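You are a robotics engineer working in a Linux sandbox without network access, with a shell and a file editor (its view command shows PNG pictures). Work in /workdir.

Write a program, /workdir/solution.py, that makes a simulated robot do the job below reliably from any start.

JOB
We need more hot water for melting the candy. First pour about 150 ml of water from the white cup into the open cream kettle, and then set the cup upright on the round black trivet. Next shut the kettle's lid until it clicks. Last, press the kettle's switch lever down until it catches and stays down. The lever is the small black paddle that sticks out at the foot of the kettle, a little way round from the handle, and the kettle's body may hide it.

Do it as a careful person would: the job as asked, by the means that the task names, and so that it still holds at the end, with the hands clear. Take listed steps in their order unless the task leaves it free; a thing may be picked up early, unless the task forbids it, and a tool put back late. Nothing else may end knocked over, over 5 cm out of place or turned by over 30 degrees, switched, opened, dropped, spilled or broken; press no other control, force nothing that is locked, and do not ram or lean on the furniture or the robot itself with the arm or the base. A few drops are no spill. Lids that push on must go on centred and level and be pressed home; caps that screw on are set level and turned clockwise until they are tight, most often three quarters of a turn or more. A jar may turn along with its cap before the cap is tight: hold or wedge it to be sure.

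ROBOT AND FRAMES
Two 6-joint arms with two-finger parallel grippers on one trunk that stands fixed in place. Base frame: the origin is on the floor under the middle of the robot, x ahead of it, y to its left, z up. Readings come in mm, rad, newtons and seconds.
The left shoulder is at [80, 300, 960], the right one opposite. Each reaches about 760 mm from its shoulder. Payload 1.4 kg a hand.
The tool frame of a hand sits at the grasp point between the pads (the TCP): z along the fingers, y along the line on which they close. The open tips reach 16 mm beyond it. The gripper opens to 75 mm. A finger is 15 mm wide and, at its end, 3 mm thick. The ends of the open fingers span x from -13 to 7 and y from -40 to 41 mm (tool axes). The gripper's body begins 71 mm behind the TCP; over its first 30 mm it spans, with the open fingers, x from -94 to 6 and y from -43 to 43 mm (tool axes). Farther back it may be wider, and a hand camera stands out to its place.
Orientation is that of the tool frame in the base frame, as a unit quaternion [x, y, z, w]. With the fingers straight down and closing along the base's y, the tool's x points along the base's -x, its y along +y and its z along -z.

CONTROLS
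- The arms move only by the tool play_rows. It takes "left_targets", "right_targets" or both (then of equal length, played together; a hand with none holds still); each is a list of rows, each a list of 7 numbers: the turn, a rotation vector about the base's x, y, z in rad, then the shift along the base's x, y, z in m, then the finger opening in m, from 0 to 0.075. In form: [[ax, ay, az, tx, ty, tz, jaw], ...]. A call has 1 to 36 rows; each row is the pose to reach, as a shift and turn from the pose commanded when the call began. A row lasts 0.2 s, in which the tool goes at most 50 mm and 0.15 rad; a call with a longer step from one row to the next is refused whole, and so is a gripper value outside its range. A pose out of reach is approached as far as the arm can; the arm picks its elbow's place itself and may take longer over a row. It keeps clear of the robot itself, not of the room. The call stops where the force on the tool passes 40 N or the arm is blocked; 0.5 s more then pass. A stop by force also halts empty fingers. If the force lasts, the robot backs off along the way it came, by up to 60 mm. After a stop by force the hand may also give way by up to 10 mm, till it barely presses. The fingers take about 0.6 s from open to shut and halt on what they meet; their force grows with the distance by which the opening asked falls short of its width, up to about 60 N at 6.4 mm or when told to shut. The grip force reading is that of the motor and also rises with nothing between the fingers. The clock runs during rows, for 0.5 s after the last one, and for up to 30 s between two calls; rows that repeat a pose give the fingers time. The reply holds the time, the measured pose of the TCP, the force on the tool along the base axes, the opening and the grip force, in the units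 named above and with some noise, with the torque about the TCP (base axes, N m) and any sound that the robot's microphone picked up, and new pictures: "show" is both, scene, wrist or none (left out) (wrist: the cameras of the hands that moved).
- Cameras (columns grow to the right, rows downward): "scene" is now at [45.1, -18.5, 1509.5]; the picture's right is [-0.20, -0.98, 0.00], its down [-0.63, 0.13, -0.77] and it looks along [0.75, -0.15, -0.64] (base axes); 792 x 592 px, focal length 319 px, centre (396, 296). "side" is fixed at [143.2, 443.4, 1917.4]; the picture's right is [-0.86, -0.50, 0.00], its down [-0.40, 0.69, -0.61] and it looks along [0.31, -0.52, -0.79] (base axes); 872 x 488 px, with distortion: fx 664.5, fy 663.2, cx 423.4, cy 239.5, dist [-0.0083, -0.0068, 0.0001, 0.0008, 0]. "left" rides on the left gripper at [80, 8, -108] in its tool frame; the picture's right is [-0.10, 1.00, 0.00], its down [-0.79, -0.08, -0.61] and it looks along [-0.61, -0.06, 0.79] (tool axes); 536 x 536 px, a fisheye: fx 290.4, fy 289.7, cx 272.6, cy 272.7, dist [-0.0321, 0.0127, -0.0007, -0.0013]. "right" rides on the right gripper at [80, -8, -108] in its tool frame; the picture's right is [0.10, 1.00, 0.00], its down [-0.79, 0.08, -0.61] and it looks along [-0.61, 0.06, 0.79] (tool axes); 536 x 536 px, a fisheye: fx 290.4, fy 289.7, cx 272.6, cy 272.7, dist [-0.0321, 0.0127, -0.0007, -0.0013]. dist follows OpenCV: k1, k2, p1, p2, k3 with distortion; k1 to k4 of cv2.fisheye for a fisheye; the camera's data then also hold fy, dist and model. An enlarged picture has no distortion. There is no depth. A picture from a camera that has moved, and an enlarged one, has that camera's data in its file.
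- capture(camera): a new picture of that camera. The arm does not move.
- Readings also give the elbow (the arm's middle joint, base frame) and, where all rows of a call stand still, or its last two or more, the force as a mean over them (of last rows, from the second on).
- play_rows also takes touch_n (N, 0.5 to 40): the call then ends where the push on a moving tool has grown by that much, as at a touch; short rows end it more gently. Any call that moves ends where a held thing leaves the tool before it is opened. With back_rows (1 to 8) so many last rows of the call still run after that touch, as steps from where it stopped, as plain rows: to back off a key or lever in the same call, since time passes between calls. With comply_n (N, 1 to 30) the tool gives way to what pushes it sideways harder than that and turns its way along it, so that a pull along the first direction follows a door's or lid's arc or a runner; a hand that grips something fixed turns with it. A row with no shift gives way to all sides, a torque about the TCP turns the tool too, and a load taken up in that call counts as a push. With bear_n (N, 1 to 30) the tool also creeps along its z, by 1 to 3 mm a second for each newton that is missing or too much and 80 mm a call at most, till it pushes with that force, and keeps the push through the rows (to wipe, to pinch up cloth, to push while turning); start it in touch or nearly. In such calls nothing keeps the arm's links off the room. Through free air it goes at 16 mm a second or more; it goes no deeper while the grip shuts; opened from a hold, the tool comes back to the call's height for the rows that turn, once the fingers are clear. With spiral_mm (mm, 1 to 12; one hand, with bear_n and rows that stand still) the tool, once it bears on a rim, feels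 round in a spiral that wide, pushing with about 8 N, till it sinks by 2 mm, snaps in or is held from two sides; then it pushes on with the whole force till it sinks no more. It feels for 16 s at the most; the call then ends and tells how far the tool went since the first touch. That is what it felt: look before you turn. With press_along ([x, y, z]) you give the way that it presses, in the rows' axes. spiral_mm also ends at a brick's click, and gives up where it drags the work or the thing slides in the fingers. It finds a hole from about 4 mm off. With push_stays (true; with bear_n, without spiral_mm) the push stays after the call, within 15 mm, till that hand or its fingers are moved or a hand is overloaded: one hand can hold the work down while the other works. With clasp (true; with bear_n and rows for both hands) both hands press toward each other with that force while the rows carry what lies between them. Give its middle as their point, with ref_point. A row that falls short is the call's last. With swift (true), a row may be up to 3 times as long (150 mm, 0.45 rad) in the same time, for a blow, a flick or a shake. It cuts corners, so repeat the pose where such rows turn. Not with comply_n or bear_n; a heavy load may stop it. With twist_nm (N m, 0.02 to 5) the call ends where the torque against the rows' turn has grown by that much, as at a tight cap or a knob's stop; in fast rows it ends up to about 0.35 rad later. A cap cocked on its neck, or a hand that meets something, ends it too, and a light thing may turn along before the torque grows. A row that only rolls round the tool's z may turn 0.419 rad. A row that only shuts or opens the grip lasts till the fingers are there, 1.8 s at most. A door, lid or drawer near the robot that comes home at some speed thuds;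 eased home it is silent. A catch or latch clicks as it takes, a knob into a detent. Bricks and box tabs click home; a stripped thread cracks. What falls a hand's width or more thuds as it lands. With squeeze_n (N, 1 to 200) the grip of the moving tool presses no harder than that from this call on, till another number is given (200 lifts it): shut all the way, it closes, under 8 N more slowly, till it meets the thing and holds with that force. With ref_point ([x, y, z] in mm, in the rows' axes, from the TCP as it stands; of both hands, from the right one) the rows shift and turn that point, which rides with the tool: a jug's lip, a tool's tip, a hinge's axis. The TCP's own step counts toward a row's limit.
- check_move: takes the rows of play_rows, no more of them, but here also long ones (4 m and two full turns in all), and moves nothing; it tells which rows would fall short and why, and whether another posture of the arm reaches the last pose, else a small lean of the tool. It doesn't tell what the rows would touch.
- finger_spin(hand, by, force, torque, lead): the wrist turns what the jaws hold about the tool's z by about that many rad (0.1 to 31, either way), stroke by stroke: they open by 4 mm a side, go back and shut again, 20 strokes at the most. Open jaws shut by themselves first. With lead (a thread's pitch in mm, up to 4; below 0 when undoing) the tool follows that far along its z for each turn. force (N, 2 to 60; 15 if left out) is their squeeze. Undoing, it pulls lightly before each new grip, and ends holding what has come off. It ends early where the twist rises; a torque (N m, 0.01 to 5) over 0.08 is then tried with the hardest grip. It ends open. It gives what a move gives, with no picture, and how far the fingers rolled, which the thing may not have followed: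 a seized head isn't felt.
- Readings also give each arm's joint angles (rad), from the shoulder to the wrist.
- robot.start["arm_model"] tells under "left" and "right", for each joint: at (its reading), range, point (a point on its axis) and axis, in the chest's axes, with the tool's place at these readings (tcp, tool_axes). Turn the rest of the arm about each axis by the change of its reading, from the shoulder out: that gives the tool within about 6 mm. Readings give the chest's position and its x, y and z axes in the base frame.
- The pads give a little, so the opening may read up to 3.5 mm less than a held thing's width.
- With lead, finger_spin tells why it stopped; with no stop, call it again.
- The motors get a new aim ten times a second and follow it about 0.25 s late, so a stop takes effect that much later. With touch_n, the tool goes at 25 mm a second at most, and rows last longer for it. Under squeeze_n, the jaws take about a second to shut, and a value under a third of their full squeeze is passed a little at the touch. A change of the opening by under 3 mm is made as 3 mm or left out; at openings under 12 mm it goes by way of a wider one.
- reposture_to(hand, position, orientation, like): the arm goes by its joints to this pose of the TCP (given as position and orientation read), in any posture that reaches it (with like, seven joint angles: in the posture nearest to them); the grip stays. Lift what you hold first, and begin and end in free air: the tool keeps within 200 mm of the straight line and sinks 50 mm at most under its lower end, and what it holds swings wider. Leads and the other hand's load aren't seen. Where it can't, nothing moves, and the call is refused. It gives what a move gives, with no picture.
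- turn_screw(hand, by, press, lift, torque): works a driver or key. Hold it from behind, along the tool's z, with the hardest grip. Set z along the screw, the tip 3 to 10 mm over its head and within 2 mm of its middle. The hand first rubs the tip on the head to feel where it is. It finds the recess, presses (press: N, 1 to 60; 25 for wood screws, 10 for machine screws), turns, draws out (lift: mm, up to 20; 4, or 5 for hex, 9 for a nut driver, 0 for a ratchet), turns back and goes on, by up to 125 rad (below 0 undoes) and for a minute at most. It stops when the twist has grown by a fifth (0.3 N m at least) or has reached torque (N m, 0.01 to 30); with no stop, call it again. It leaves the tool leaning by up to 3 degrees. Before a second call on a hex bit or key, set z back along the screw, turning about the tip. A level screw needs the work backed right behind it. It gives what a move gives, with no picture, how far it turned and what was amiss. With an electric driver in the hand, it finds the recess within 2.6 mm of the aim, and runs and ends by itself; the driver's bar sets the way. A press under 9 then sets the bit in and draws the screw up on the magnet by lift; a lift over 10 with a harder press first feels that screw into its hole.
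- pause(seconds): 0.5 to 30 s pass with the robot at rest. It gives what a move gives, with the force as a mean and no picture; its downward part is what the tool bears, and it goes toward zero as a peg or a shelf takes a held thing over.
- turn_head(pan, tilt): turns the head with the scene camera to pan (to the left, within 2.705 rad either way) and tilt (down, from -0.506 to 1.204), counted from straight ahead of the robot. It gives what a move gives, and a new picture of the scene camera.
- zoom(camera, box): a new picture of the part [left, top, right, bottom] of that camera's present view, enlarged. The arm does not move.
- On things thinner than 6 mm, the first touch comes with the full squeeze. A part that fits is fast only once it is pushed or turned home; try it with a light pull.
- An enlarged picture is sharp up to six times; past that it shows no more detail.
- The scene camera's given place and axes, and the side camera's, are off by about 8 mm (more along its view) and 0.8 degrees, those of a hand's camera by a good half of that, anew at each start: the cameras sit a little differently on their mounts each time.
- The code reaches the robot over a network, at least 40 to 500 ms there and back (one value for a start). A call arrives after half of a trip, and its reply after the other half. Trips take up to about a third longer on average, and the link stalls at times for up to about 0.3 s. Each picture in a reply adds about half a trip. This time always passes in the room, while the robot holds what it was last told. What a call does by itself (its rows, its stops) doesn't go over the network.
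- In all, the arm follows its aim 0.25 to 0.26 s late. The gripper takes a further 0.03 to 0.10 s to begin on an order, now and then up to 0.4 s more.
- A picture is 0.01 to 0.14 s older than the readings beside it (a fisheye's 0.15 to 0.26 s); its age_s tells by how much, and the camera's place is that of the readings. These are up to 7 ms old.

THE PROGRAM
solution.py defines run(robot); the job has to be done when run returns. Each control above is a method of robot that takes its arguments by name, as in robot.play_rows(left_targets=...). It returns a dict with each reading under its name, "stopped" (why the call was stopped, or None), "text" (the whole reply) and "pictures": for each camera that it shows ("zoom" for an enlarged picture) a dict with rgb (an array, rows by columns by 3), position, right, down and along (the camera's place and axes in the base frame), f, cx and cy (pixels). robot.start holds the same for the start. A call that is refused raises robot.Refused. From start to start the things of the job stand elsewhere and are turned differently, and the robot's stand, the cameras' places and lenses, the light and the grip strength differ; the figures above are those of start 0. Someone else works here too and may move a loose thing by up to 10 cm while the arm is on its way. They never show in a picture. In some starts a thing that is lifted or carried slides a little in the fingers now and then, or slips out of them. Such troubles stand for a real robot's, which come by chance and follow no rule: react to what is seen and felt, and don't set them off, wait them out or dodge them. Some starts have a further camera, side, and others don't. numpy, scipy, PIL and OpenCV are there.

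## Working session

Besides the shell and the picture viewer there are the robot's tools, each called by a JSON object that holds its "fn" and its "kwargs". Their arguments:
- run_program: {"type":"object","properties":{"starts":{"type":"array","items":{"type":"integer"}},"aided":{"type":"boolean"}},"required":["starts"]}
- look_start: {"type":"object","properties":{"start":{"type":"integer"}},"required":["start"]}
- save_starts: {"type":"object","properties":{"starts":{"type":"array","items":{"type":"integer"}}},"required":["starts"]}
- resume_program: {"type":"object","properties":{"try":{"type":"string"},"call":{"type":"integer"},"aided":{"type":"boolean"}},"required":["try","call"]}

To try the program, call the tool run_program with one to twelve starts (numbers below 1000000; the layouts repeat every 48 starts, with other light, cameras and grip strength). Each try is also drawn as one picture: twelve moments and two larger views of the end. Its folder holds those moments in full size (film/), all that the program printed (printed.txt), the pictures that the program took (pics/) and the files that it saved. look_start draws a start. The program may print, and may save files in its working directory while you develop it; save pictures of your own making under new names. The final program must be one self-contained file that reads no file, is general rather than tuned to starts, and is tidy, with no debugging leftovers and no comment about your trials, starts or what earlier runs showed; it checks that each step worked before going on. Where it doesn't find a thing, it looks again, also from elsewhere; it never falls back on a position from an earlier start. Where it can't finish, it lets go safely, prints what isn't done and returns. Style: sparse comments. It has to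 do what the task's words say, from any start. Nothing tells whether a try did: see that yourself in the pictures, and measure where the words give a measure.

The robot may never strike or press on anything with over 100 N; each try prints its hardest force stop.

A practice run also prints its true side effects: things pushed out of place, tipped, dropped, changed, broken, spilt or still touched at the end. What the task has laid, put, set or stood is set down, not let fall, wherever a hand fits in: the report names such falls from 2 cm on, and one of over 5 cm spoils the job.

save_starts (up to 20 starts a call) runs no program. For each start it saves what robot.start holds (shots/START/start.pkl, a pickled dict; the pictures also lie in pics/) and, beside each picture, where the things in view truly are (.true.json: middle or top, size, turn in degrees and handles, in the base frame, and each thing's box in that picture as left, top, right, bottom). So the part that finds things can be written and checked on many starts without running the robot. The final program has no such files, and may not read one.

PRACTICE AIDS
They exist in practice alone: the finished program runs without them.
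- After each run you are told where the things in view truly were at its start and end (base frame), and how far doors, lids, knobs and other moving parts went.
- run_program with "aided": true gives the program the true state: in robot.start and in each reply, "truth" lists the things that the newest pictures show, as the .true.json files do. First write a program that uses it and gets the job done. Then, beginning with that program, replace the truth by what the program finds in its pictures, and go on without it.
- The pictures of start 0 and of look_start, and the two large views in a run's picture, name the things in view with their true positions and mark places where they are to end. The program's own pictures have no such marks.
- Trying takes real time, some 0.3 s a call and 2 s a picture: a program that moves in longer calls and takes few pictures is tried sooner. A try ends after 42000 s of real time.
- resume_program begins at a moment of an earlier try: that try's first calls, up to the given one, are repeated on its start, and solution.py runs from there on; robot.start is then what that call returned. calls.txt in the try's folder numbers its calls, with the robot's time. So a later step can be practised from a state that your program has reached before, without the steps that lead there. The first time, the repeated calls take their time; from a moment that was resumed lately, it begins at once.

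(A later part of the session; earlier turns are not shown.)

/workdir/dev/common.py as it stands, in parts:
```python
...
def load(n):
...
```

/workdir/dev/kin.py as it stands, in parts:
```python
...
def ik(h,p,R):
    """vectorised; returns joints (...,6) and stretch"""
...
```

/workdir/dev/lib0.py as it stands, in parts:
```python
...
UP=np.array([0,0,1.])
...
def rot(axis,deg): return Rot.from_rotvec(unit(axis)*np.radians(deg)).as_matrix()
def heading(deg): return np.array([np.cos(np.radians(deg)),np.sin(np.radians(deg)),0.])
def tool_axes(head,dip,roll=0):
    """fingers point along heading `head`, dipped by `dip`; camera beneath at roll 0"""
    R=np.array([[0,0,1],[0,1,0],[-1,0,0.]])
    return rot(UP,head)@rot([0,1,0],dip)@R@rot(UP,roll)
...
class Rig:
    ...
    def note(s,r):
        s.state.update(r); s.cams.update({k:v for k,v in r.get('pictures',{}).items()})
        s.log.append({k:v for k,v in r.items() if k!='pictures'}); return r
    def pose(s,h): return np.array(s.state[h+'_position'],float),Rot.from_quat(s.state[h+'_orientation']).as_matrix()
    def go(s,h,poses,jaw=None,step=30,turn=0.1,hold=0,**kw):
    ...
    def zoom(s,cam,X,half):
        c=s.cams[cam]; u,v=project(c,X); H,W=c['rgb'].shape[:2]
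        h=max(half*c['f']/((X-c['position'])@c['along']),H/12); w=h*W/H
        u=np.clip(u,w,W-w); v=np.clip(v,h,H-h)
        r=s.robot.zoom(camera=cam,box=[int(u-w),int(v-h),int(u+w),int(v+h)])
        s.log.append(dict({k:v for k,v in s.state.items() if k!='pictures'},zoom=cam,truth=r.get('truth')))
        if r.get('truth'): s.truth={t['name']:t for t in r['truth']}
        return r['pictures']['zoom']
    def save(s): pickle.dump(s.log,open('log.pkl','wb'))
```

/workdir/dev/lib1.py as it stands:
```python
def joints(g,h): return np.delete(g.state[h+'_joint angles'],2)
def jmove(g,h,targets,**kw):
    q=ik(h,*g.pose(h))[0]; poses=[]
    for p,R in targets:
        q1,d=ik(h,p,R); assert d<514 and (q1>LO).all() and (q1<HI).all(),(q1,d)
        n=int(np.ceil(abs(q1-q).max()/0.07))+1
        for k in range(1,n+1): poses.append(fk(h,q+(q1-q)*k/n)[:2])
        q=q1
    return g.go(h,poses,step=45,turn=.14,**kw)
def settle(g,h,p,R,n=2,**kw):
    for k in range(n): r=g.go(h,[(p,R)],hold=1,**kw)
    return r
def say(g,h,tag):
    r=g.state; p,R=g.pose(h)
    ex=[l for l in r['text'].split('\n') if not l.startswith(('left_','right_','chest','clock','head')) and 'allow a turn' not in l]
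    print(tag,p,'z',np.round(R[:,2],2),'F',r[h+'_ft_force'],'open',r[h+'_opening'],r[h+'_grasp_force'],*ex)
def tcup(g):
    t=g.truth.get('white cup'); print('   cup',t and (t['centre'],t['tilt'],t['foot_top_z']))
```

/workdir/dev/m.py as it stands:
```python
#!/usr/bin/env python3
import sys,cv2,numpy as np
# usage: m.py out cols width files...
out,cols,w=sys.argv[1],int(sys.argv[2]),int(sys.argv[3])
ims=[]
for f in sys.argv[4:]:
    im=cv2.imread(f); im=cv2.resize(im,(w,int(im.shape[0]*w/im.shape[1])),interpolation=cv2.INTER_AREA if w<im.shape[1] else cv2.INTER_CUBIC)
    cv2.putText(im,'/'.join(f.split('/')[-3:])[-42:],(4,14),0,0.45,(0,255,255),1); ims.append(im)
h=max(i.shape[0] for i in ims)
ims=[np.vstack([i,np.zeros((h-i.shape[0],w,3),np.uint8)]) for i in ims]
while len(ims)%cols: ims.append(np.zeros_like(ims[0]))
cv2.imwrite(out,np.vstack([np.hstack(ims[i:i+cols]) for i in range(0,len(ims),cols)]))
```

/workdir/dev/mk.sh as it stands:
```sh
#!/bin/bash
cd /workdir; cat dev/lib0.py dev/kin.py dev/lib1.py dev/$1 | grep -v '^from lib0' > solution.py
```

{"fn": "resume_program", "kwargs": {"try": "007_start15", "call": 22}}

```text
start 15: the program ran to its end; ended at 84 s after 18 calls; force stops 0; side effects: white cup is still touched; picture: runs/009_start15/film.png
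truly, at the start (base frame, mm): white cup middle [427.0, -19.0, 958.0], turned -75.0 degrees; kettle middle [600.0, 180.0, 1024.0], turned 110.0 degrees; trivet middle [472.0, -222.0, 919.0], turned -154.0 degrees; kettle lid middle [592.0, 200.0, 1182.0], turned to 82.0 degrees (shut 0.0, open 82.0); kettle switch middle [683.0, 235.0, 948.0], turned to 0.0 degrees (shut 0.0, open 14.0); oven temperature dial middle [365.0, 453.0, 816.0], turned to -0.0 degrees (shut 0.0, open 260.0); hob four zone key middle [472.0, 493.0, 916.0], slid to -0.0 (shut 0.0, open 2.0); hob three zone key middle [472.0, 533.0, 916.0], slid to -0.0 (shut 0.0, open 2.0); hob two zone key middle [472.0, 573.0, 916.0], slid to -0.0 (shut 0.0, open 2.0); kettle base middle [611.0, 150.0, 921.0], turned -71.0 degrees; hob one zone key middle [472.0, 613.0, 916.0], slid to -0.0 (shut 0.0, open 2.0); hob plus key middle [472.0, 673.0, 916.0], slid to -0.0 (shut 0.0, open 2.0)
truly, at the end (base frame, mm): white cup middle [455.0, -12.0, 966.0], turned -78.0 degrees; kettle middle [600.0, 180.0, 1024.0], turned 110.0 degrees; trivet middle [472.0, -222.0, 919.0], turned -154.0 degrees; kettle lid middle [592.0, 200.0, 1182.0], turned to 82.0 degrees (shut 0.0, open 82.0); kettle switch middle [683.0, 235.0, 948.0], turned to 0.0 degrees (shut 0.0, open 14.0); oven temperature dial middle [365.0, 453.0, 816.0], turned to -0.0 degrees (shut 0.0, open 260.0); hob four zone key middle [472.0, 493.0, 916.0], slid to -0.0 (shut 0.0, open 2.0); kettle base middle [611.0, 150.0, 921.0], turned -71.0 degrees; hob three zone key middle [472.0, 533.0, 916.0], slid to -0.0 (shut 0.0, open 2.0); hob two zone key middle [472.0, 573.0, 916.0], slid to -0.0 (shut 0.0, open 2.0); hob one zone key middle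 [472.0, 613.0, 916.0], slid to -0.0 (shut 0.0, open 2.0); hob plus key middle [472.0, 673.0, 916.0], slid to -0.0 (shut 0.0, open 2.0); kitchen unit cupboard door middle [427.0, 45.0, 515.0], turned to 0.0 degrees (shut 0.0, open 94.0); sponge middle [790.0, -270.0, 926.0]
truly, parts that move: kettle lid turns from 0 (shut) to 82 (open) degrees: 82 at the start, 82 to 82 on the way, 82 at the end; kettle switch turns from 0 (shut) to 14 (open) degrees: 0 at the start, 0 to 0 on the way, 0 at the end; oven temperature dial turns from 0 (shut) to 260 (open) degrees: -0 at the start, -0 to -0 on the way, -0 at the end; hob four zone key slides from 0 (shut) to 2 (open) mm: -0 at the start, -0 to -0 on the way, -0 at the end; hob three zone key slides from 0 (shut) to 2 (open) mm: -0 at the start, -0 to -0 on the way, -0 at the end; hob two zone key slides from 0 (shut) to 2 (open) mm: -0 at the start, -0 to -0 on the way, -0 at the end; hob one zone key slides from 0 (shut) to 2 (open) mm: -0 at the start, -0 to -0 on the way, -0 at the end; hob plus key slides from 0 (shut) to 2 (open) mm: -0 at the start, -0 to -0 on the way, -0 at the end
44.2 71.7 48.4 934.6 [0.05, 0.09, 0.05] [2.4, 2.41, -6.96]
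46.9 71.7 48.0 934.6 [0.06, 0.11, 0.05] [2.35, 2.51, -6.92]
49.5 71.7 48.6 934.6 [0.03, 0.08, 0.05] [2.2, 2.48, -6.91]
52.1 71.7 48.2 934.6 [0.03, 0.12, 0.03] [2.51, 2.69, -6.83]
54.8 70.4 41.3 937.0 [-0.1, 0.17, 0.01] [2.31, 2.65, -6.77]
57.4 70.4 41.1 937.0 [-0.08, 0.15, 0.01] [2.45, 2.45, -6.74]
60.1 70.4 41.8 937.0 [-0.1, 0.15, 0.02] [2.2, 2.47, -6.83]
62.7 70.4 41.0 937.0 [-0.09, 0.17, 0.01] [2.26, 2.48, -6.77]
65.3 70.4 41.1 937.1 [-0.06, 0.14, 0.0] [2.41, 2.46, -6.59]
68.0 70.4 41.0 937.1 [-0.07, 0.15, 0.03] [2.33, 2.47, -6.79]
70.6 70.4 40.9 937.1 [-0.09, 0.18, 0.02] [2.25, 2.52, -6.83]
73.2 70.4 41.2 937.1 [-0.09, 0.15, 0.04] [2.41, 2.59, -6.71]
75.8 70.4 41.4 937.2 [-0.07, 0.16, 0.03] [2.31, 2.54, -6.71]
78.5 70.4 40.2 937.2 [-0.11, 0.18, 0.0] [2.21, 2.34, -6.81]
81.1 70.4 40.6 937.2 [-0.06, 0.14, 0.03] [2.37, 2.51, -6.7]
83.9 70.0 50.5 937.4 [-0.11, 0.17, 0.09] [2.12, 2.29, -6.78]
```

```bash
cd /workdir; cat > dev/e5.py <<'E'
def pinch(c,head,al,L,s=1):
    R=tool_axes(head,al); f=heading(head); a=np.radians(al)
    chord=L*np.cos(a)+9*np.sin(a); r=(np.sqrt(39.8**2-chord**2/4)+43.5)/2
    cross=np.array([c[0],c[1],1005.])+heading(head-90*s)*r-f*chord/2
    return cross-R@[7,0,12-L],R
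def run(robot):
    g=Rig(robot); h='right'
    g.truth={t['name']:t for t in robot.start['truth']}
    def look(cam='scene'): 
        a,A=g.pose(h); g.zoom(cam,a+A[:,1]*30-UP*15,90)
        t=g.truth.get('white cup'); print('     cup',t['centre'],t['tilt'],'in tool',np.round((np.array(t['centre'])-a)@A))
    for al,L in((45,40),(35,38),(25,34)):
        c=np.array(g.truth['white cup']['centre']); p,R=pinch(c,25,al,L)
        jmove(g,h,([(np.array([270,-300,1000.]),tool_axes(0,70))] if al==45 else [])+[(p+UP*50,R)],jaw=30); settle(g,h,p+UP*40,R,n=1)
        sh=R[:,1]*4
        settle(g,h,p+sh,R,step=8); say(g,h,'down'); look()
        g.go(h,[(p,R)],jaw=0,hold=4); say(g,h,'shut'); look(); robot.capture(camera='right')
        g.go(h,[(p+UP*35,rot(R[:,1],-4)@R)],step=4,hold=1); say(g,h,'lift'); look(); look('side')
        o=[]
        for k in range(10): r=g.note(robot.pause(seconds=3)); o.append(r['right_opening'])
        print(o); look()
        g.go(h,[(p+UP*40,rot(np.cross(UP,heading(180)),25)@R)],step=8,turn=.04,hold=1); say(g,h,'tilt'); look()
        g.go(h,[(p+UP*20,R)],step=8,turn=.04,hold=1); say(g,h,'back'); look()
        g.go(h,[(p-UP*25,rot(R[:,1],4)@R)],step=4,hold=1); say(g,h,'set'); look()
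        g.go(h,[g.pose(h)],jaw=25,hold=3); g.go(h,[(p+UP*60,R)],step=8); look()
    g.save()
E
dev/mk.sh e5.py
```

```text
(no output)
```

{"fn": "run_program", "kwargs": {"starts": [15], "aided": true}}

```text
start 15: the program ran to its end; ended at 190 s after 93 calls; force stops 0; side effects: none; picture: runs/010_start15/film.png
truly, at the start (base frame, mm): white cup middle [427.0, -19.0, 958.0], turned -75.0 degrees; kettle middle [600.0, 180.0, 1024.0], turned 110.0 degrees; trivet middle [472.0, -222.0, 919.0], turned -154.0 degrees; kettle lid middle [592.0, 200.0, 1182.0], turned to 82.0 degrees (shut 0.0, open 82.0); kettle switch middle [683.0, 235.0, 948.0], turned to 0.0 degrees (shut 0.0, open 14.0); oven temperature dial middle [365.0, 453.0, 816.0], turned to -0.0 degrees (shut 0.0, open 260.0); hob four zone key middle [472.0, 493.0, 916.0], slid to -0.0 (shut 0.0, open 2.0); hob three zone key middle [472.0, 533.0, 916.0], slid to -0.0 (shut 0.0, open 2.0); hob two zone key middle [472.0, 573.0, 916.0], slid to -0.0 (shut 0.0, open 2.0); kettle base middle [611.0, 150.0, 921.0], turned -71.0 degrees; hob one zone key middle [472.0, 613.0, 916.0], slid to -0.0 (shut 0.0, open 2.0); hob plus key middle [472.0, 673.0, 916.0], slid to -0.0 (shut 0.0, open 2.0)
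truly, at the end (base frame, mm): white cup middle [463.0, -6.0, 958.0], turned -94.0 degrees; kettle middle [600.0, 180.0, 1024.0], turned 110.0 degrees; trivet middle [472.0, -222.0, 919.0], turned -154.0 degrees; kettle lid middle [592.0, 200.0, 1182.0], turned to 82.0 degrees (shut 0.0, open 82.0); kettle switch middle [683.0, 235.0, 948.0], turned to 0.0 degrees (shut 0.0, open 14.0); oven temperature dial middle [365.0, 453.0, 816.0], turned to -0.0 degrees (shut 0.0, open 260.0); hob four zone key middle [472.0, 493.0, 916.0], slid to -0.0 (shut 0.0, open 2.0); kettle base middle [611.0, 150.0, 921.0], turned -71.0 degrees; hob three zone key middle [472.0, 533.0, 916.0], slid to -0.0 (shut 0.0, open 2.0); hob two zone key middle [472.0, 573.0, 916.0], slid to -0.0 (shut 0.0, open 2.0); hob one zone key middle [472.0, 613.0, 916.0], slid to -0.0 (shut 0.0, open 2.0); hob plus key middle [472.0, 673.0, 916.0], slid to -0.0 (shut 0.0, open 2.0); sponge middle [790.0, -270.0, 926.0]; kettle base cord middle [833.0, 179.0, 970.0]
truly, parts that move: kettle lid turns from 0 (shut) to 82 (open) degrees: 82 at the start, 82 to 82 on the way, 82 at the end; kettle switch turns from 0 (shut) to 14 (open) degrees: 0 at the start, 0 to 0 on the way, 0 at the end; oven temperature dial turns from 0 (shut) to 260 (open) degrees: -0 at the start, -0 to -0 on the way, -0 at the end; hob four zone key slides from 0 (shut) to 2 (open) mm: -0 at the start, -0 to -0 on the way, -0 at the end; hob three zone key slides from 0 (shut) to 2 (open) mm: -0 at the start, -0 to -0 on the way, -0 at the end; hob two zone key slides from 0 (shut) to 2 (open) mm: -0 at the start, -0 to -0 on the way, -0 at the end; hob one zone key slides from 0 (shut) to 2 (open) mm: -0 at the start, -0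 to -0 on the way, -0 at the end; hob plus key slides from 0 (shut) to 2 (open) mm: -0 at the start, -0 to -0 on the way, -0 at the end
5, -4.1] open 8.3 51.1
     cup [439.0, -33.0, 971.0] 26 in tool [28. 35. 19.]
back [ 446.1  -53.6 1024.4] z [ 0.68  0.27 -0.68] F [-4.8, -2.4, -7.0] open 8.3 50.8
     cup [428.0, -21.0, 988.0] 7 in tool [29. 38. 21.]
set [457.2 -47.6 993.3] z [ 0.64  0.31 -0.7 ] F [-6.2, -3.4, -0.1] open 8.3 50.6
     cup [437.0, -16.0, 960.0] 4 in tool [28. 36. 20.]
     cup [439.0, -18.0, 958.0] 0 in tool [55. 35. 57.]
down [461.3 -48.1 994.7] z [ 0.74  0.35 -0.57] F [0.2, -0.4, 1.3] open 30.3 0.0
     cup [439.0, -18.0, 958.0] 0 in tool [34. 37. 15.]
shut [461.6 -48.8 994.4] z [ 0.74  0.35 -0.57] F [-2.0, -1.7, 0.4] open 9.5 50.8
     cup [440.0, -16.0, 958.0] 0 in tool [33. 39. 16.]
lift [ 455.9  -52.3 1002.6] z [ 0.74  0.35 -0.58] F [2.6, 2.7, -5.0] open 8.7 50.5
     cup [437.0, -21.0, 961.0] 6 in tool [36. 36. 21.]
     cup [437.0, -21.0, 961.0] 6 in tool [36. 36. 21.]
[8.5, 8.5, 8.5, 8.5, 8.5, 8.5, 8.5, 8.5, 8.5, 8.5]
     cup [437.0, -21.0, 961.0] 6 in tool [36. 36. 21.]
tilt [ 459.7  -56.8 1013.3] z [ 0.89  0.34 -0.3 ] F [3.0, 2.6, -4.4] open 8.5 51.2
     cup [456.0, -30.0, 967.0] 27 in tool [36. 35. 20.]
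back [ 455.9  -53.8 1028.2] z [ 0.78  0.32 -0.54] F [-4.8, -2.9, -8.6] open 8.5 51.1
     cup [439.0, -21.0, 985.0] 9 in tool [37. 38. 21.]
set [ 468.1  -46.  1000.1] z [ 0.74  0.35 -0.57] F [-3.9, -2.9, 2.8] open 8.3 50.8
     cup [450.0, -14.0, 960.0] 6 in tool [36. 35. 21.]
     cup [453.0, -15.0, 958.0] 0 in tool [70. 36. 53.]
down [ 474.   -44.3 1000.2] z [ 0.82  0.38 -0.42] F [-0.3, -0.8, 1.4] open 30.4 0.1
     cup [453.0, -15.0, 958.0] 0 in tool [41. 36. 12.]
shut [ 475.4  -46.4 1001.6] z [ 0.82  0.38 -0.42] F [0.1, 0.4, 0.9] open 8.0 50.7
     cup [454.0, -11.0, 958.0] 1 in tool [42. 41. 14.]
lift [ 466.4  -51.7 1006.1] z [ 0.81  0.38 -0.44] F [3.2, 2.3, -3.9] open 7.0 51.0
     cup [448.0, -16.0, 959.0] 3 in tool [43. 40. 19.]
     cup [448.0, -16.0, 959.0] 3 in tool [43. 40. 19.]
[7.0, 7.0, 7.0, 7.0, 7.0, 7.0, 7.0, 7.0, 7.0, 7.0]
     cup [448.0, -16.0, 959.0] 3 in tool [43. 40. 19.]
tilt [ 475.3  -52.9 1024.6] z [ 0.91  0.39 -0.12] F [-0.2, -0.6, -1.9] open 7.0 50.8
     cup [475.0, -21.0, 975.0] 25 in tool [41. 39. 18.]
back [ 468.2  -51.8 1022.6] z [ 0.85  0.34 -0.41] F [-3.8, -3.0, -6.9] open 6.8 51.0
     cup [453.0, -15.0, 974.0] 5 in tool [43. 41. 19.]
set [ 477.2  -47.3 1004.4] z [ 0.82  0.38 -0.42] F [-2.5, -1.5, 0.8] open 6.8 50.4
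     cup [460.0, -10.0, 959.0] 3 in tool [42. 40. 19.]
     cup [463.0, -6.0, 958.0] 0 in tool [92. 38. 45.]
```

```bash
cd /workdir; P=runs/010_start15/pics; head -12 runs/010_start15/printed.txt; Z=($(ls $P/*zoom.png)); W=($(ls $P/*right.png)); dev/m.py v/a.png 3 440 ${Z[6]} ${Z[15]} ${Z[24]} ${Z[3]} ${Z[12]} ${Z[21]}; dev/m.py v/b.png 3 440  ${W[1]} ${W[2]} ${W[3]}; python3 -c "
import cv2,numpy as np
cv2.imwrite('v/a.png',np.vstack([cv2.imread('v/a.png')[:575],cv2.imread('v/b.png')]))"
```

```text
down [447.7 -47.5 988.5] z [ 0.64  0.3  -0.71] F [-2.7, -1.8, -1.1] open 30.4 0.1
     cup [427.0, -19.0, 958.0] 0 in tool [26. 35. 17.]
shut [449.2 -46.4 991.9] z [ 0.63  0.32 -0.71] F [-2.5, -1.0, -0.2] open 8.7 50.8
     cup [427.0, -13.0, 959.0] 3 in tool [28. 39. 20.]
lift [446.2 -56.1 996.3] z [ 0.64  0.28 -0.71] F [1.9, 1.5, -4.1] open 8.3 51.4
     cup [425.0, -24.0, 961.0] 6 in tool [29. 38. 21.]
     cup [425.0, -24.0, 961.0] 6 in tool [29. 38. 21.]
[8.3, 8.3, 8.3, 8.3, 8.3, 8.3, 8.3, 8.3, 8.3, 8.3]
     cup [425.0, -24.0, 961.0] 6 in tool [29. 39. 21.]
tilt [ 446.   -59.7 1011.9] z [ 0.85  0.28 -0.44] F [2.8, 2.5, -4.1] open 8.3 51.1
     cup [439.0, -33.0, 971.0] 26 in tool [28. 35. 19.]
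back [ 446.1  -53.6 1024.4] z [ 0.68  0.27 -0.68] F [-4.8, -2.4, -7.0] open 8.3 50.8
```

View /workdir/v/a.png

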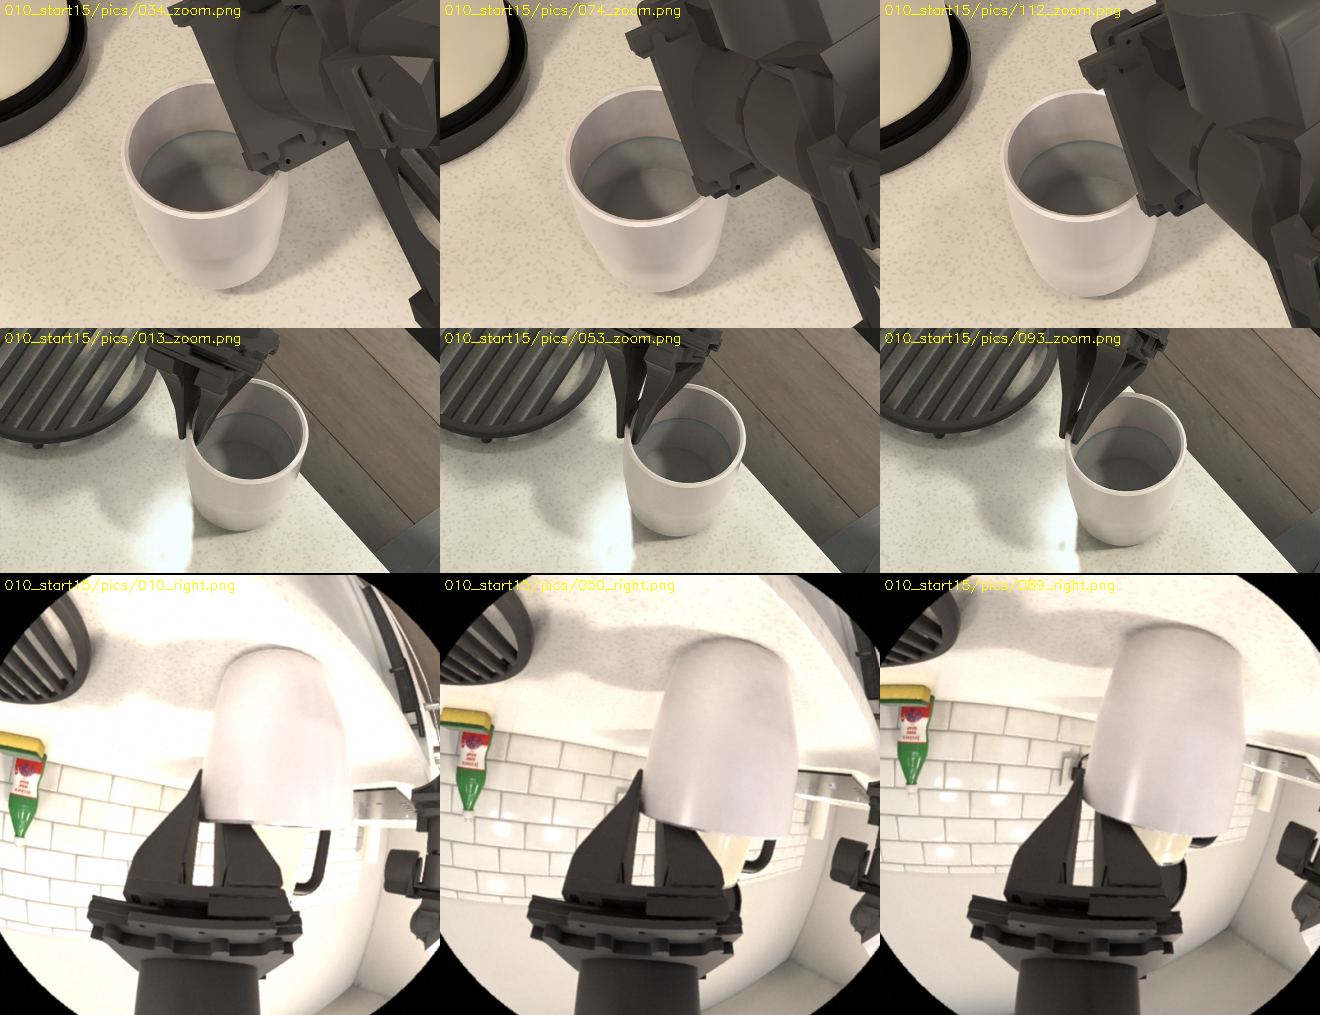

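```bash
cd /workdir; sed -n 63,70p runs/010_start15/calls.txt | tr '\n' ';'; cat > dev/e4.py <<'E'
def run(robot):
    g=Rig(robot); h='right'; g.note(robot.pause(seconds=0.5)); g.jaw[h]=0
    p,R=g.pose(h)
    def look(tag):
        a,A=g.pose(h); r=g.state; t={t['name']:t for t in r['truth']}['white cup']
        print(tag,r['clock'],r['right_opening'],r['right_grasp_force'],t['centre'][2],t['tilt'],np.round((np.array(t['centre'])-a)@A))
    R=rot(R[:,1],-4)@R; p=p+UP*60
    g.go(h,[(p,R)],step=6,hold=1); look('up'); p,R=g.pose(h)
    for k in range(22):
        r=g.go(h,[(p+[0,40*(k%2),0],R)],step=2.5); look('')
        if r['right_opening']<1: break
E
dev/mk.sh e4.py
```

```text
63 129.6 s play_rows;64 130.7 s play_rows;65 132.7 s play_rows;66 133.9 s play_rows;67 134.1 s zoom;68 135.8 s play_rows;69 135.9 s zoom;70 136.1 s capture;
```

{"fn": "resume_program", "kwargs": {"try": "010_start15", "call": 69, "aided": true}}

```text
start 15: the program ran to its end; ended at 213 s after 24 calls; force stops 0; side effects: white cup is still touched; picture: runs/011_start15/film.png
truly, at the start (base frame, mm): white cup middle [427.0, -19.0, 958.0], turned -75.0 degrees; kettle middle [600.0, 180.0, 1024.0], turned 110.0 degrees; trivet middle [472.0, -222.0, 919.0], turned -154.0 degrees; kettle lid middle [592.0, 200.0, 1182.0], turned to 82.0 degrees (shut 0.0, open 82.0); kettle switch middle [683.0, 235.0, 948.0], turned to 0.0 degrees (shut 0.0, open 14.0); oven temperature dial middle [365.0, 453.0, 816.0], turned to -0.0 degrees (shut 0.0, open 260.0); hob four zone key middle [472.0, 493.0, 916.0], slid to -0.0 (shut 0.0, open 2.0); hob three zone key middle [472.0, 533.0, 916.0], slid to -0.0 (shut 0.0, open 2.0); hob two zone key middle [472.0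, 573.0, 916.0], slid to -0.0 (shut 0.0, open 2.0); kettle base middle [611.0, 150.0, 921.0], turned -71.0 degrees; hob one zone key middle [472.0, 613.0, 916.0], slid to -0.0 (shut 0.0, open 2.0); hob plus key middle [472.0, 673.0, 916.0], slid to -0.0 (shut 0.0, open 2.0)
truly, at the end (base frame, mm): white cup middle [442.0, 7.0, 961.0], turned -91.0 degrees; kettle middle [600.0, 180.0, 1024.0], turned 110.0 degrees; trivet middle [472.0, -222.0, 919.0], turned -154.0 degrees; kettle lid middle [592.0, 200.0, 1182.0], turned to 82.0 degrees (shut 0.0, open 82.0); kettle switch middle [683.0, 235.0, 948.0], turned to 0.0 degrees (shut 0.0, open 14.0); oven temperature dial middle [365.0, 453.0, 816.0], turned to -0.0 degrees (shut 0.0, open 260.0); kettle base middle [611.0, 150.0, 921.0], turned -71.0 degrees; hob four zone key middle [472.0, 493.0, 916.0], slid to -0.0 (shut 0.0, open 2.0); hob three zone key middle [472.0, 533.0, 916.0], slid to -0.0 (shut 0.0, open 2.0); hob two zone key middle [472.0, 573.0, 916.0], slid to -0.0 (shut 0.0, open 2.0); hob one zone key middle [472.0, 613.0, 916.0], slid to -0.0 (shut 0.0, open 2.0); hob plus key middle [472.0, 673.0, 916.0], slid to -0.0 (shut 0.0, open 2.0); sponge middle [790.0, -270.0, 926.0]; kettle base cord middle [833.0, 179.0, 970.0]
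truly, parts that move: kettle lid turns from 0 (shut) to 82 (open) degrees: 82 at the start, 82 to 82 on the way, 82 at the end; kettle switch turns from 0 (shut) to 14 (open) degrees: 0 at the start, 0 to 0 on the way, 0 at the end; oven temperature dial turns from 0 (shut) to 260 (open) degrees: -0 at the start, -0 to -0 on the way, -0 at the end; hob four zone key slides from 0 (shut) to 2 (open) mm: -0 at the start, -0 to -0 on the way, -0 at the end; hob three zone key slides from 0 (shut) to 2 (open) mm: -0 at the start, -0 to -0 on the way, -0 at the end; hob two zone key slides from 0 (shut) to 2 (open) mm: -0 at the start, -0 to -0 on the way, -0 at the end; hob one zone key slides from 0 (shut) to 2 (open) mm: -0 at the start, -0 to -0 on the way, -0 at the end; hob plus key slides from 0 (shut) to 2 (open) mm: -0 at the start, -0 to -0 on the way, -0 at the end
up 140.1 7.0 51.1 961.0 6 [44. 37. 22.]
 140.9 6.8 51.3 961.0 6 [44. 37. 22.]
 144.8 6.8 51.1 968.0 7 [44. 37. 22.]
 148.4 6.8 51.1 960.0 5 [44. 38. 22.]
 151.9 6.8 51.2 961.0 7 [44. 37. 23.]
 155.3 6.8 51.1 960.0 5 [45. 38. 22.]
 158.7 6.8 50.9 961.0 6 [44. 36. 22.]
 161.9 6.8 51.1 960.0 5 [45. 39. 22.]
 165.4 6.8 51.3 961.0 6 [44. 36. 22.]
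 168.6 6.8 51.2 960.0 6 [45. 40. 22.]
 171.9 6.8 50.9 962.0 6 [44. 36. 22.]
 175.3 6.8 51.3 960.0 5 [45. 39. 22.]
 178.8 6.8 50.9 961.0 6 [44. 37. 22.]
 182.2 6.8 51.1 960.0 6 [45. 39. 22.]
 185.6 6.8 51.1 961.0 6 [44. 36. 22.]
 188.9 6.8 51.3 960.0 5 [45. 39. 22.]
 192.1 6.8 50.8 962.0 6 [44. 36. 22.]
 195.5 6.8 51.8 960.0 5 [45. 39. 22.]
 198.9 6.8 50.7 961.0 7 [44. 37. 22.]
 202.4 6.8 50.8 961.0 5 [44. 38. 22.]
 205.6 6.8 50.6 961.0 6 [44. 36. 22.]
 209.0 6.8 51.1 960.0 5 [45. 39. 22.]
 212.5 6.8 51.3 961.0 6 [44. 37. 22.]
```

```bash
cd /workdir; cat > dev/e4.py <<'E'
def run(robot):
    g=Rig(robot); h='right'; D=[]; rng=np.random.default_rng(1)
    g.truth={t['name']:t for t in robot.start['truth']}
    cmd=list(g.pose(h)); play=robot.play_rows; tag=['free']
    class Spy:
        def __getattr__(s,k): return getattr(robot,k)
        def play_rows(s,**kw):
            r=play(**kw); row=np.array(kw[h+'_targets'][-1])
            cmd[0]=cmd[0]+row[3:6]*1000; cmd[1]=Rot.from_rotvec(row[:3]).as_matrix()@cmd[1]
            if r['stopped'] or 'out of reach' in r['text']: print('!!',r['stopped'],len(D))
            D.append((tag[0],cmd[0].copy(),cmd[1].copy(),{k:v for k,v in r.items() if k!='pictures'})); return r
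    g.robot=Spy()
    def wander(p,R,n):
        off=cmd[0]-g.pose(h)[0],cmd[1]@g.pose(h)[1].T
        for k in range(n):
            b=p+rng.uniform(-1,1,3)*[30,50,25]; B=Rot.from_rotvec(rng.uniform(-1,1,3)*[.2,.2,.3]).as_matrix()@R
            d=b+off[0]-cmd[0]; w=Rot.from_matrix(off[1]@B@cmd[1].T).as_rotvec()
            for j in range(4):
                g.note(g.robot.play_rows(right_targets=[[*(w*i/12),*(d*i/12000),g.jaw[h]/1000] for i in(1,2,3)]))
            if tag[0]=='load':
                a,A=g.pose(h); r=g.state; t={t['name']:t for t in r['truth']}['white cup']
                print(r['clock'],r['right_opening'],t['centre'][2],t['tilt'],np.round((np.array(t['centre'])-a)@A))
                if r['right_opening']<1: break
    c=np.array(g.truth['white cup']['centre']); p,R=pinch(c,25,28,38)
    jmove(g,h,[(np.array([270,-300,1000.]),tool_axes(0,70)),(p+UP*90,R)],jaw=30)
    wander(p+[0,-60,90],R,10)
    settle(g,h,p+UP*40,R,n=2); settle(g,h,p+R[:,1]*4,R,step=8); g.go(h,[(p,R)],jaw=0,hold=4); tag[0]='x'
    q=p+[0,-50,60]
    g.go(h,[(p+UP*90,R)],step=6); settle(g,h,q,R,step=6); tag[0]='load'
    wander(q,R,20)
    pickle.dump(D,open('D.pkl','wb'))
E
sed -n 1,5p dev/e5.py >> dev/lib1.py; dev/mk.sh e4.py
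```

```text
(no output)
```

{"fn": "run_program", "kwargs": {"starts": [15], "aided": true}}

```text
start 15: the program ran to its end; ended at 75 s after 53 calls; force stops 0; side effects: spilled 3 ml or g; something was spilt; picture: runs/012_start15/film.png
truly, at the start (base frame, mm): white cup middle [427.0, -19.0, 958.0], turned -75.0 degrees; kettle middle [600.0, 180.0, 1024.0], turned 110.0 degrees; trivet middle [472.0, -222.0, 919.0], turned -154.0 degrees; kettle lid middle [592.0, 200.0, 1182.0], turned to 82.0 degrees (shut 0.0, open 82.0); kettle switch middle [683.0, 235.0, 948.0], turned to 0.0 degrees (shut 0.0, open 14.0); oven temperature dial middle [365.0, 453.0, 816.0], turned to -0.0 degrees (shut 0.0, open 260.0); hob four zone key middle [472.0, 493.0, 916.0], slid to -0.0 (shut 0.0, open 2.0); hob three zone key middle [472.0, 533.0, 916.0], slid to -0.0 (shut 0.0, open 2.0); hob two zone key middle [472.0, 573.0, 916.0], slid to -0.0 (shut 0.0, open 2.0); kettle base middle [611.0, 150.0, 921.0], turned -71.0 degrees; hob one zone key middle [472.0, 613.0, 916.0], slid to -0.0 (shut 0.0, open 2.0); hob plus key middle [472.0, 673.0, 916.0], slid to -0.0 (shut 0.0, open 2.0)
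truly, at the end (base frame, mm): white cup middle [414.0, -52.0, 958.0], turned -72.0 degrees; kettle middle [600.0, 180.0, 1024.0], turned 110.0 degrees; trivet middle [472.0, -222.0, 919.0], turned -154.0 degrees; kettle lid middle [592.0, 200.0, 1182.0], turned to 82.0 degrees (shut 0.0, open 82.0); kettle switch middle [683.0, 235.0, 948.0], turned to 0.0 degrees (shut 0.0, open 14.0); oven temperature dial middle [365.0, 453.0, 816.0], turned to -0.0 degrees (shut 0.0, open 260.0); hob four zone key middle [472.0, 493.0, 916.0], slid to -0.0 (shut 0.0, open 2.0); hob three zone key middle [472.0, 533.0, 916.0], slid to -0.0 (shut 0.0, open 2.0); hob two zone key middle [472.0, 573.0, 916.0], slid to -0.0 (shut 0.0, open 2.0); kettle base middle [611.0, 150.0, 921.0], turned -71.0 degrees; hob one zone key middle [472.0, 613.0, 916.0], slid to -0.0 (shut 0.0, open 2.0); sponge middle [790.0, -270.0, 926.0]; hob plus key middle [472.0, 673.0, 916.0], slid to -0.0 (shut 0.0, open 2.0)
truly, parts that move: kettle lid turns from 0 (shut) to 82 (open) degrees: 82 at the start, 82 to 82 on the way, 82 at the end; kettle switch turns from 0 (shut) to 14 (open) degrees: 0 at the start, 0 to 0 on the way, 0 at the end; oven temperature dial turns from 0 (shut) to 260 (open) degrees: -0 at the start, -0 to -0 on the way, -0 at the end; hob four zone key slides from 0 (shut) to 2 (open) mm: -0 at the start, -0 to -0 on the way, -0 at the end; hob three zone key slides from 0 (shut) to 2 (open) mm: -0 at the start, -0 to -0 on the way, -0 at the end; hob two zone key slides from 0 (shut) to 2 (open) mm: -0 at the start, -0 to -0 on the way, -0 at the end; hob one zone key slides from 0 (shut) to 2 (open) mm: -0 at the start, -0 to -0 on the way, -0 at the end; hob plus key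 slides from 0 (shut) to 2 (open) mm: -0 at the start, -0 to -0 on the way, -0 at the end
!! stopped in row 16 (right hand): the held thing left the tool; the commanded pose is now the measured one 46
stopped stopped in row 16 (right hand): the held thing left the tool; the commanded pose is now the measured one
75.2 0.0 958.0 0 [93. 87. 72.]
```

```bash
cd /workdir/dev; cat > t5.py <<'E'
from kin import *
import sys
np.set_printoptions(precision=1,suppress=True,linewidth=170)
D=pickle.load(open(f'/workdir/runs/{sys.argv[1]}/D.pkl','rb'))
qp=None
for i,(tag,p,R,r) in enumerate(D):
    qc=ik('right',p,R)[0]; qm=np.delete(r['right_joint angles'],2)
    t={t['name']:t for t in r['truth']}['white cup']
    if qp is not None and int(sys.argv[2])<=i<int(sys.argv[3]): print(i,tag,r['clock'],'dq',((qc-qp)*1000).astype(int),'err',((qm-qc)*1000).astype(int),np.array(r['right_position'])-p,r['right_opening'],t['centre'][2])
    qp=qc
E
python3 t5.py 012_start15 1 13;python3 t5.py 012_start15 40 48
```

```text
1 free 6.3 dq [-12 -28  72 -85 -12  23] err [ 0  9 -4  8  0 -5] [ 0.4  0.2 -4.2] 30.4 958.0
2 free 7.5 dq [-11 -24  69 -85 -11  24] err [  7  15 -14  16   8  -7] [ 1.   1.9 -3. ] 30.4 958.0
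3 free 8.9 dq [-11 -21  66 -86 -10  25] err [  2  13 -17  22   7  -3] [ 0.9  1.1 -3. ] 30.4 958.0
4 free 10.1 dq [-11 -17  64 -87  -9  26] err [  2  14 -20  25   0  -5] [ 1.4  1.2 -2.4] 30.4 958.0
5 free 11.3 dq [ -34   22 -108  164  -27  -69] err [ 4 -7  3  0  4  4] [-1.8  0.7  1. ] 30.4 958.0
6 free 12.6 dq [ -30   35 -116  159  -17  -72] err [ 1 -7  6 -3  3  2] [-1.4  0.1  0.5] 30.4 958.0
7 free 13.8 dq [ -26   46 -123  155   -7  -74] err [ 4 -8  8 -6  4  7] [-1.3  0.7  0.9] 30.4 958.0
8 free 15.1 dq [ -23   56 -131  151    1  -74] err [  5  -7   8 -10   2   6] [-1.2  1.4  0.4] 30.4 958.0
9 free 16.3 dq [  36  -67  133 -138   38   38] err [-3  7  0  0 -4 -4] [ 1.4 -0.6 -3.6] 30.4 958.0
10 free 17.6 dq [  40  -57  121 -136   45   34] err [ -1  13 -11  11  -6  -6] [ 1.   0.8 -3.1] 30.4 958.0
11 free 18.8 dq [  43  -47  112 -135   52   29] err [ -3   9 -13  19  -6  -5] [ 0.6 -0.3 -2.7] 30.4 958.0
12 free 20.1 dq [  46  -36  103 -137   58   24] err [-6  7 -4  5 -7 -6] [ 1.6 -0.5 -3.3] 30.4 958.0
40 free 55.0 dq [-54  22 -71 112 -22  18] err [ 4 -5  4  0  9 -9] [-0.9  0.3 -0.4] 30.4 958.0
41 free 56.9 dq [ 322  173  160 -391  361   -7] err [ -4 -12 -17  26  -6   3] [-0.6 -2.3  8. ] 30.4 958.0
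42 free 57.9 dq [ 10  11  20 -29  12 -14] err [ -7 -11 -15  18  -9   2] [ 0.4 -1.7  7.3] 30.4 958.0
43 free 59.8 dq [  12   36  119 -151   12    4] err [ -7  -9  -5   0 -10   0] [ 1.7 -1.1  5.6] 30.4 958.0
44 free 60.8 dq [ 1 -5 -5 16  3  6] err [ -5  -3   0 -13  -6  -4] [ 2.5 -0.6  3.5] 30.4 958.0
45 free 62.5 dq [-14  -8  -2  12 -18  -4] err [  0   2  -2 -16   1   4] [2.6 2.1 2.9] 9.5 958.0
46 x 66.6 dq [  -5  -44 -318  363   -5   -8] err [ 4 14 11  1 -4  1] [ -1.7   2.1 -11.9] 0.0 958.0
47 x 69.3 dq [-137 -112  200 -137 -114  -56] err [ 8 31  0  8  6  0] [  0.6   3.2 -15. ] 0.0 958.0
```

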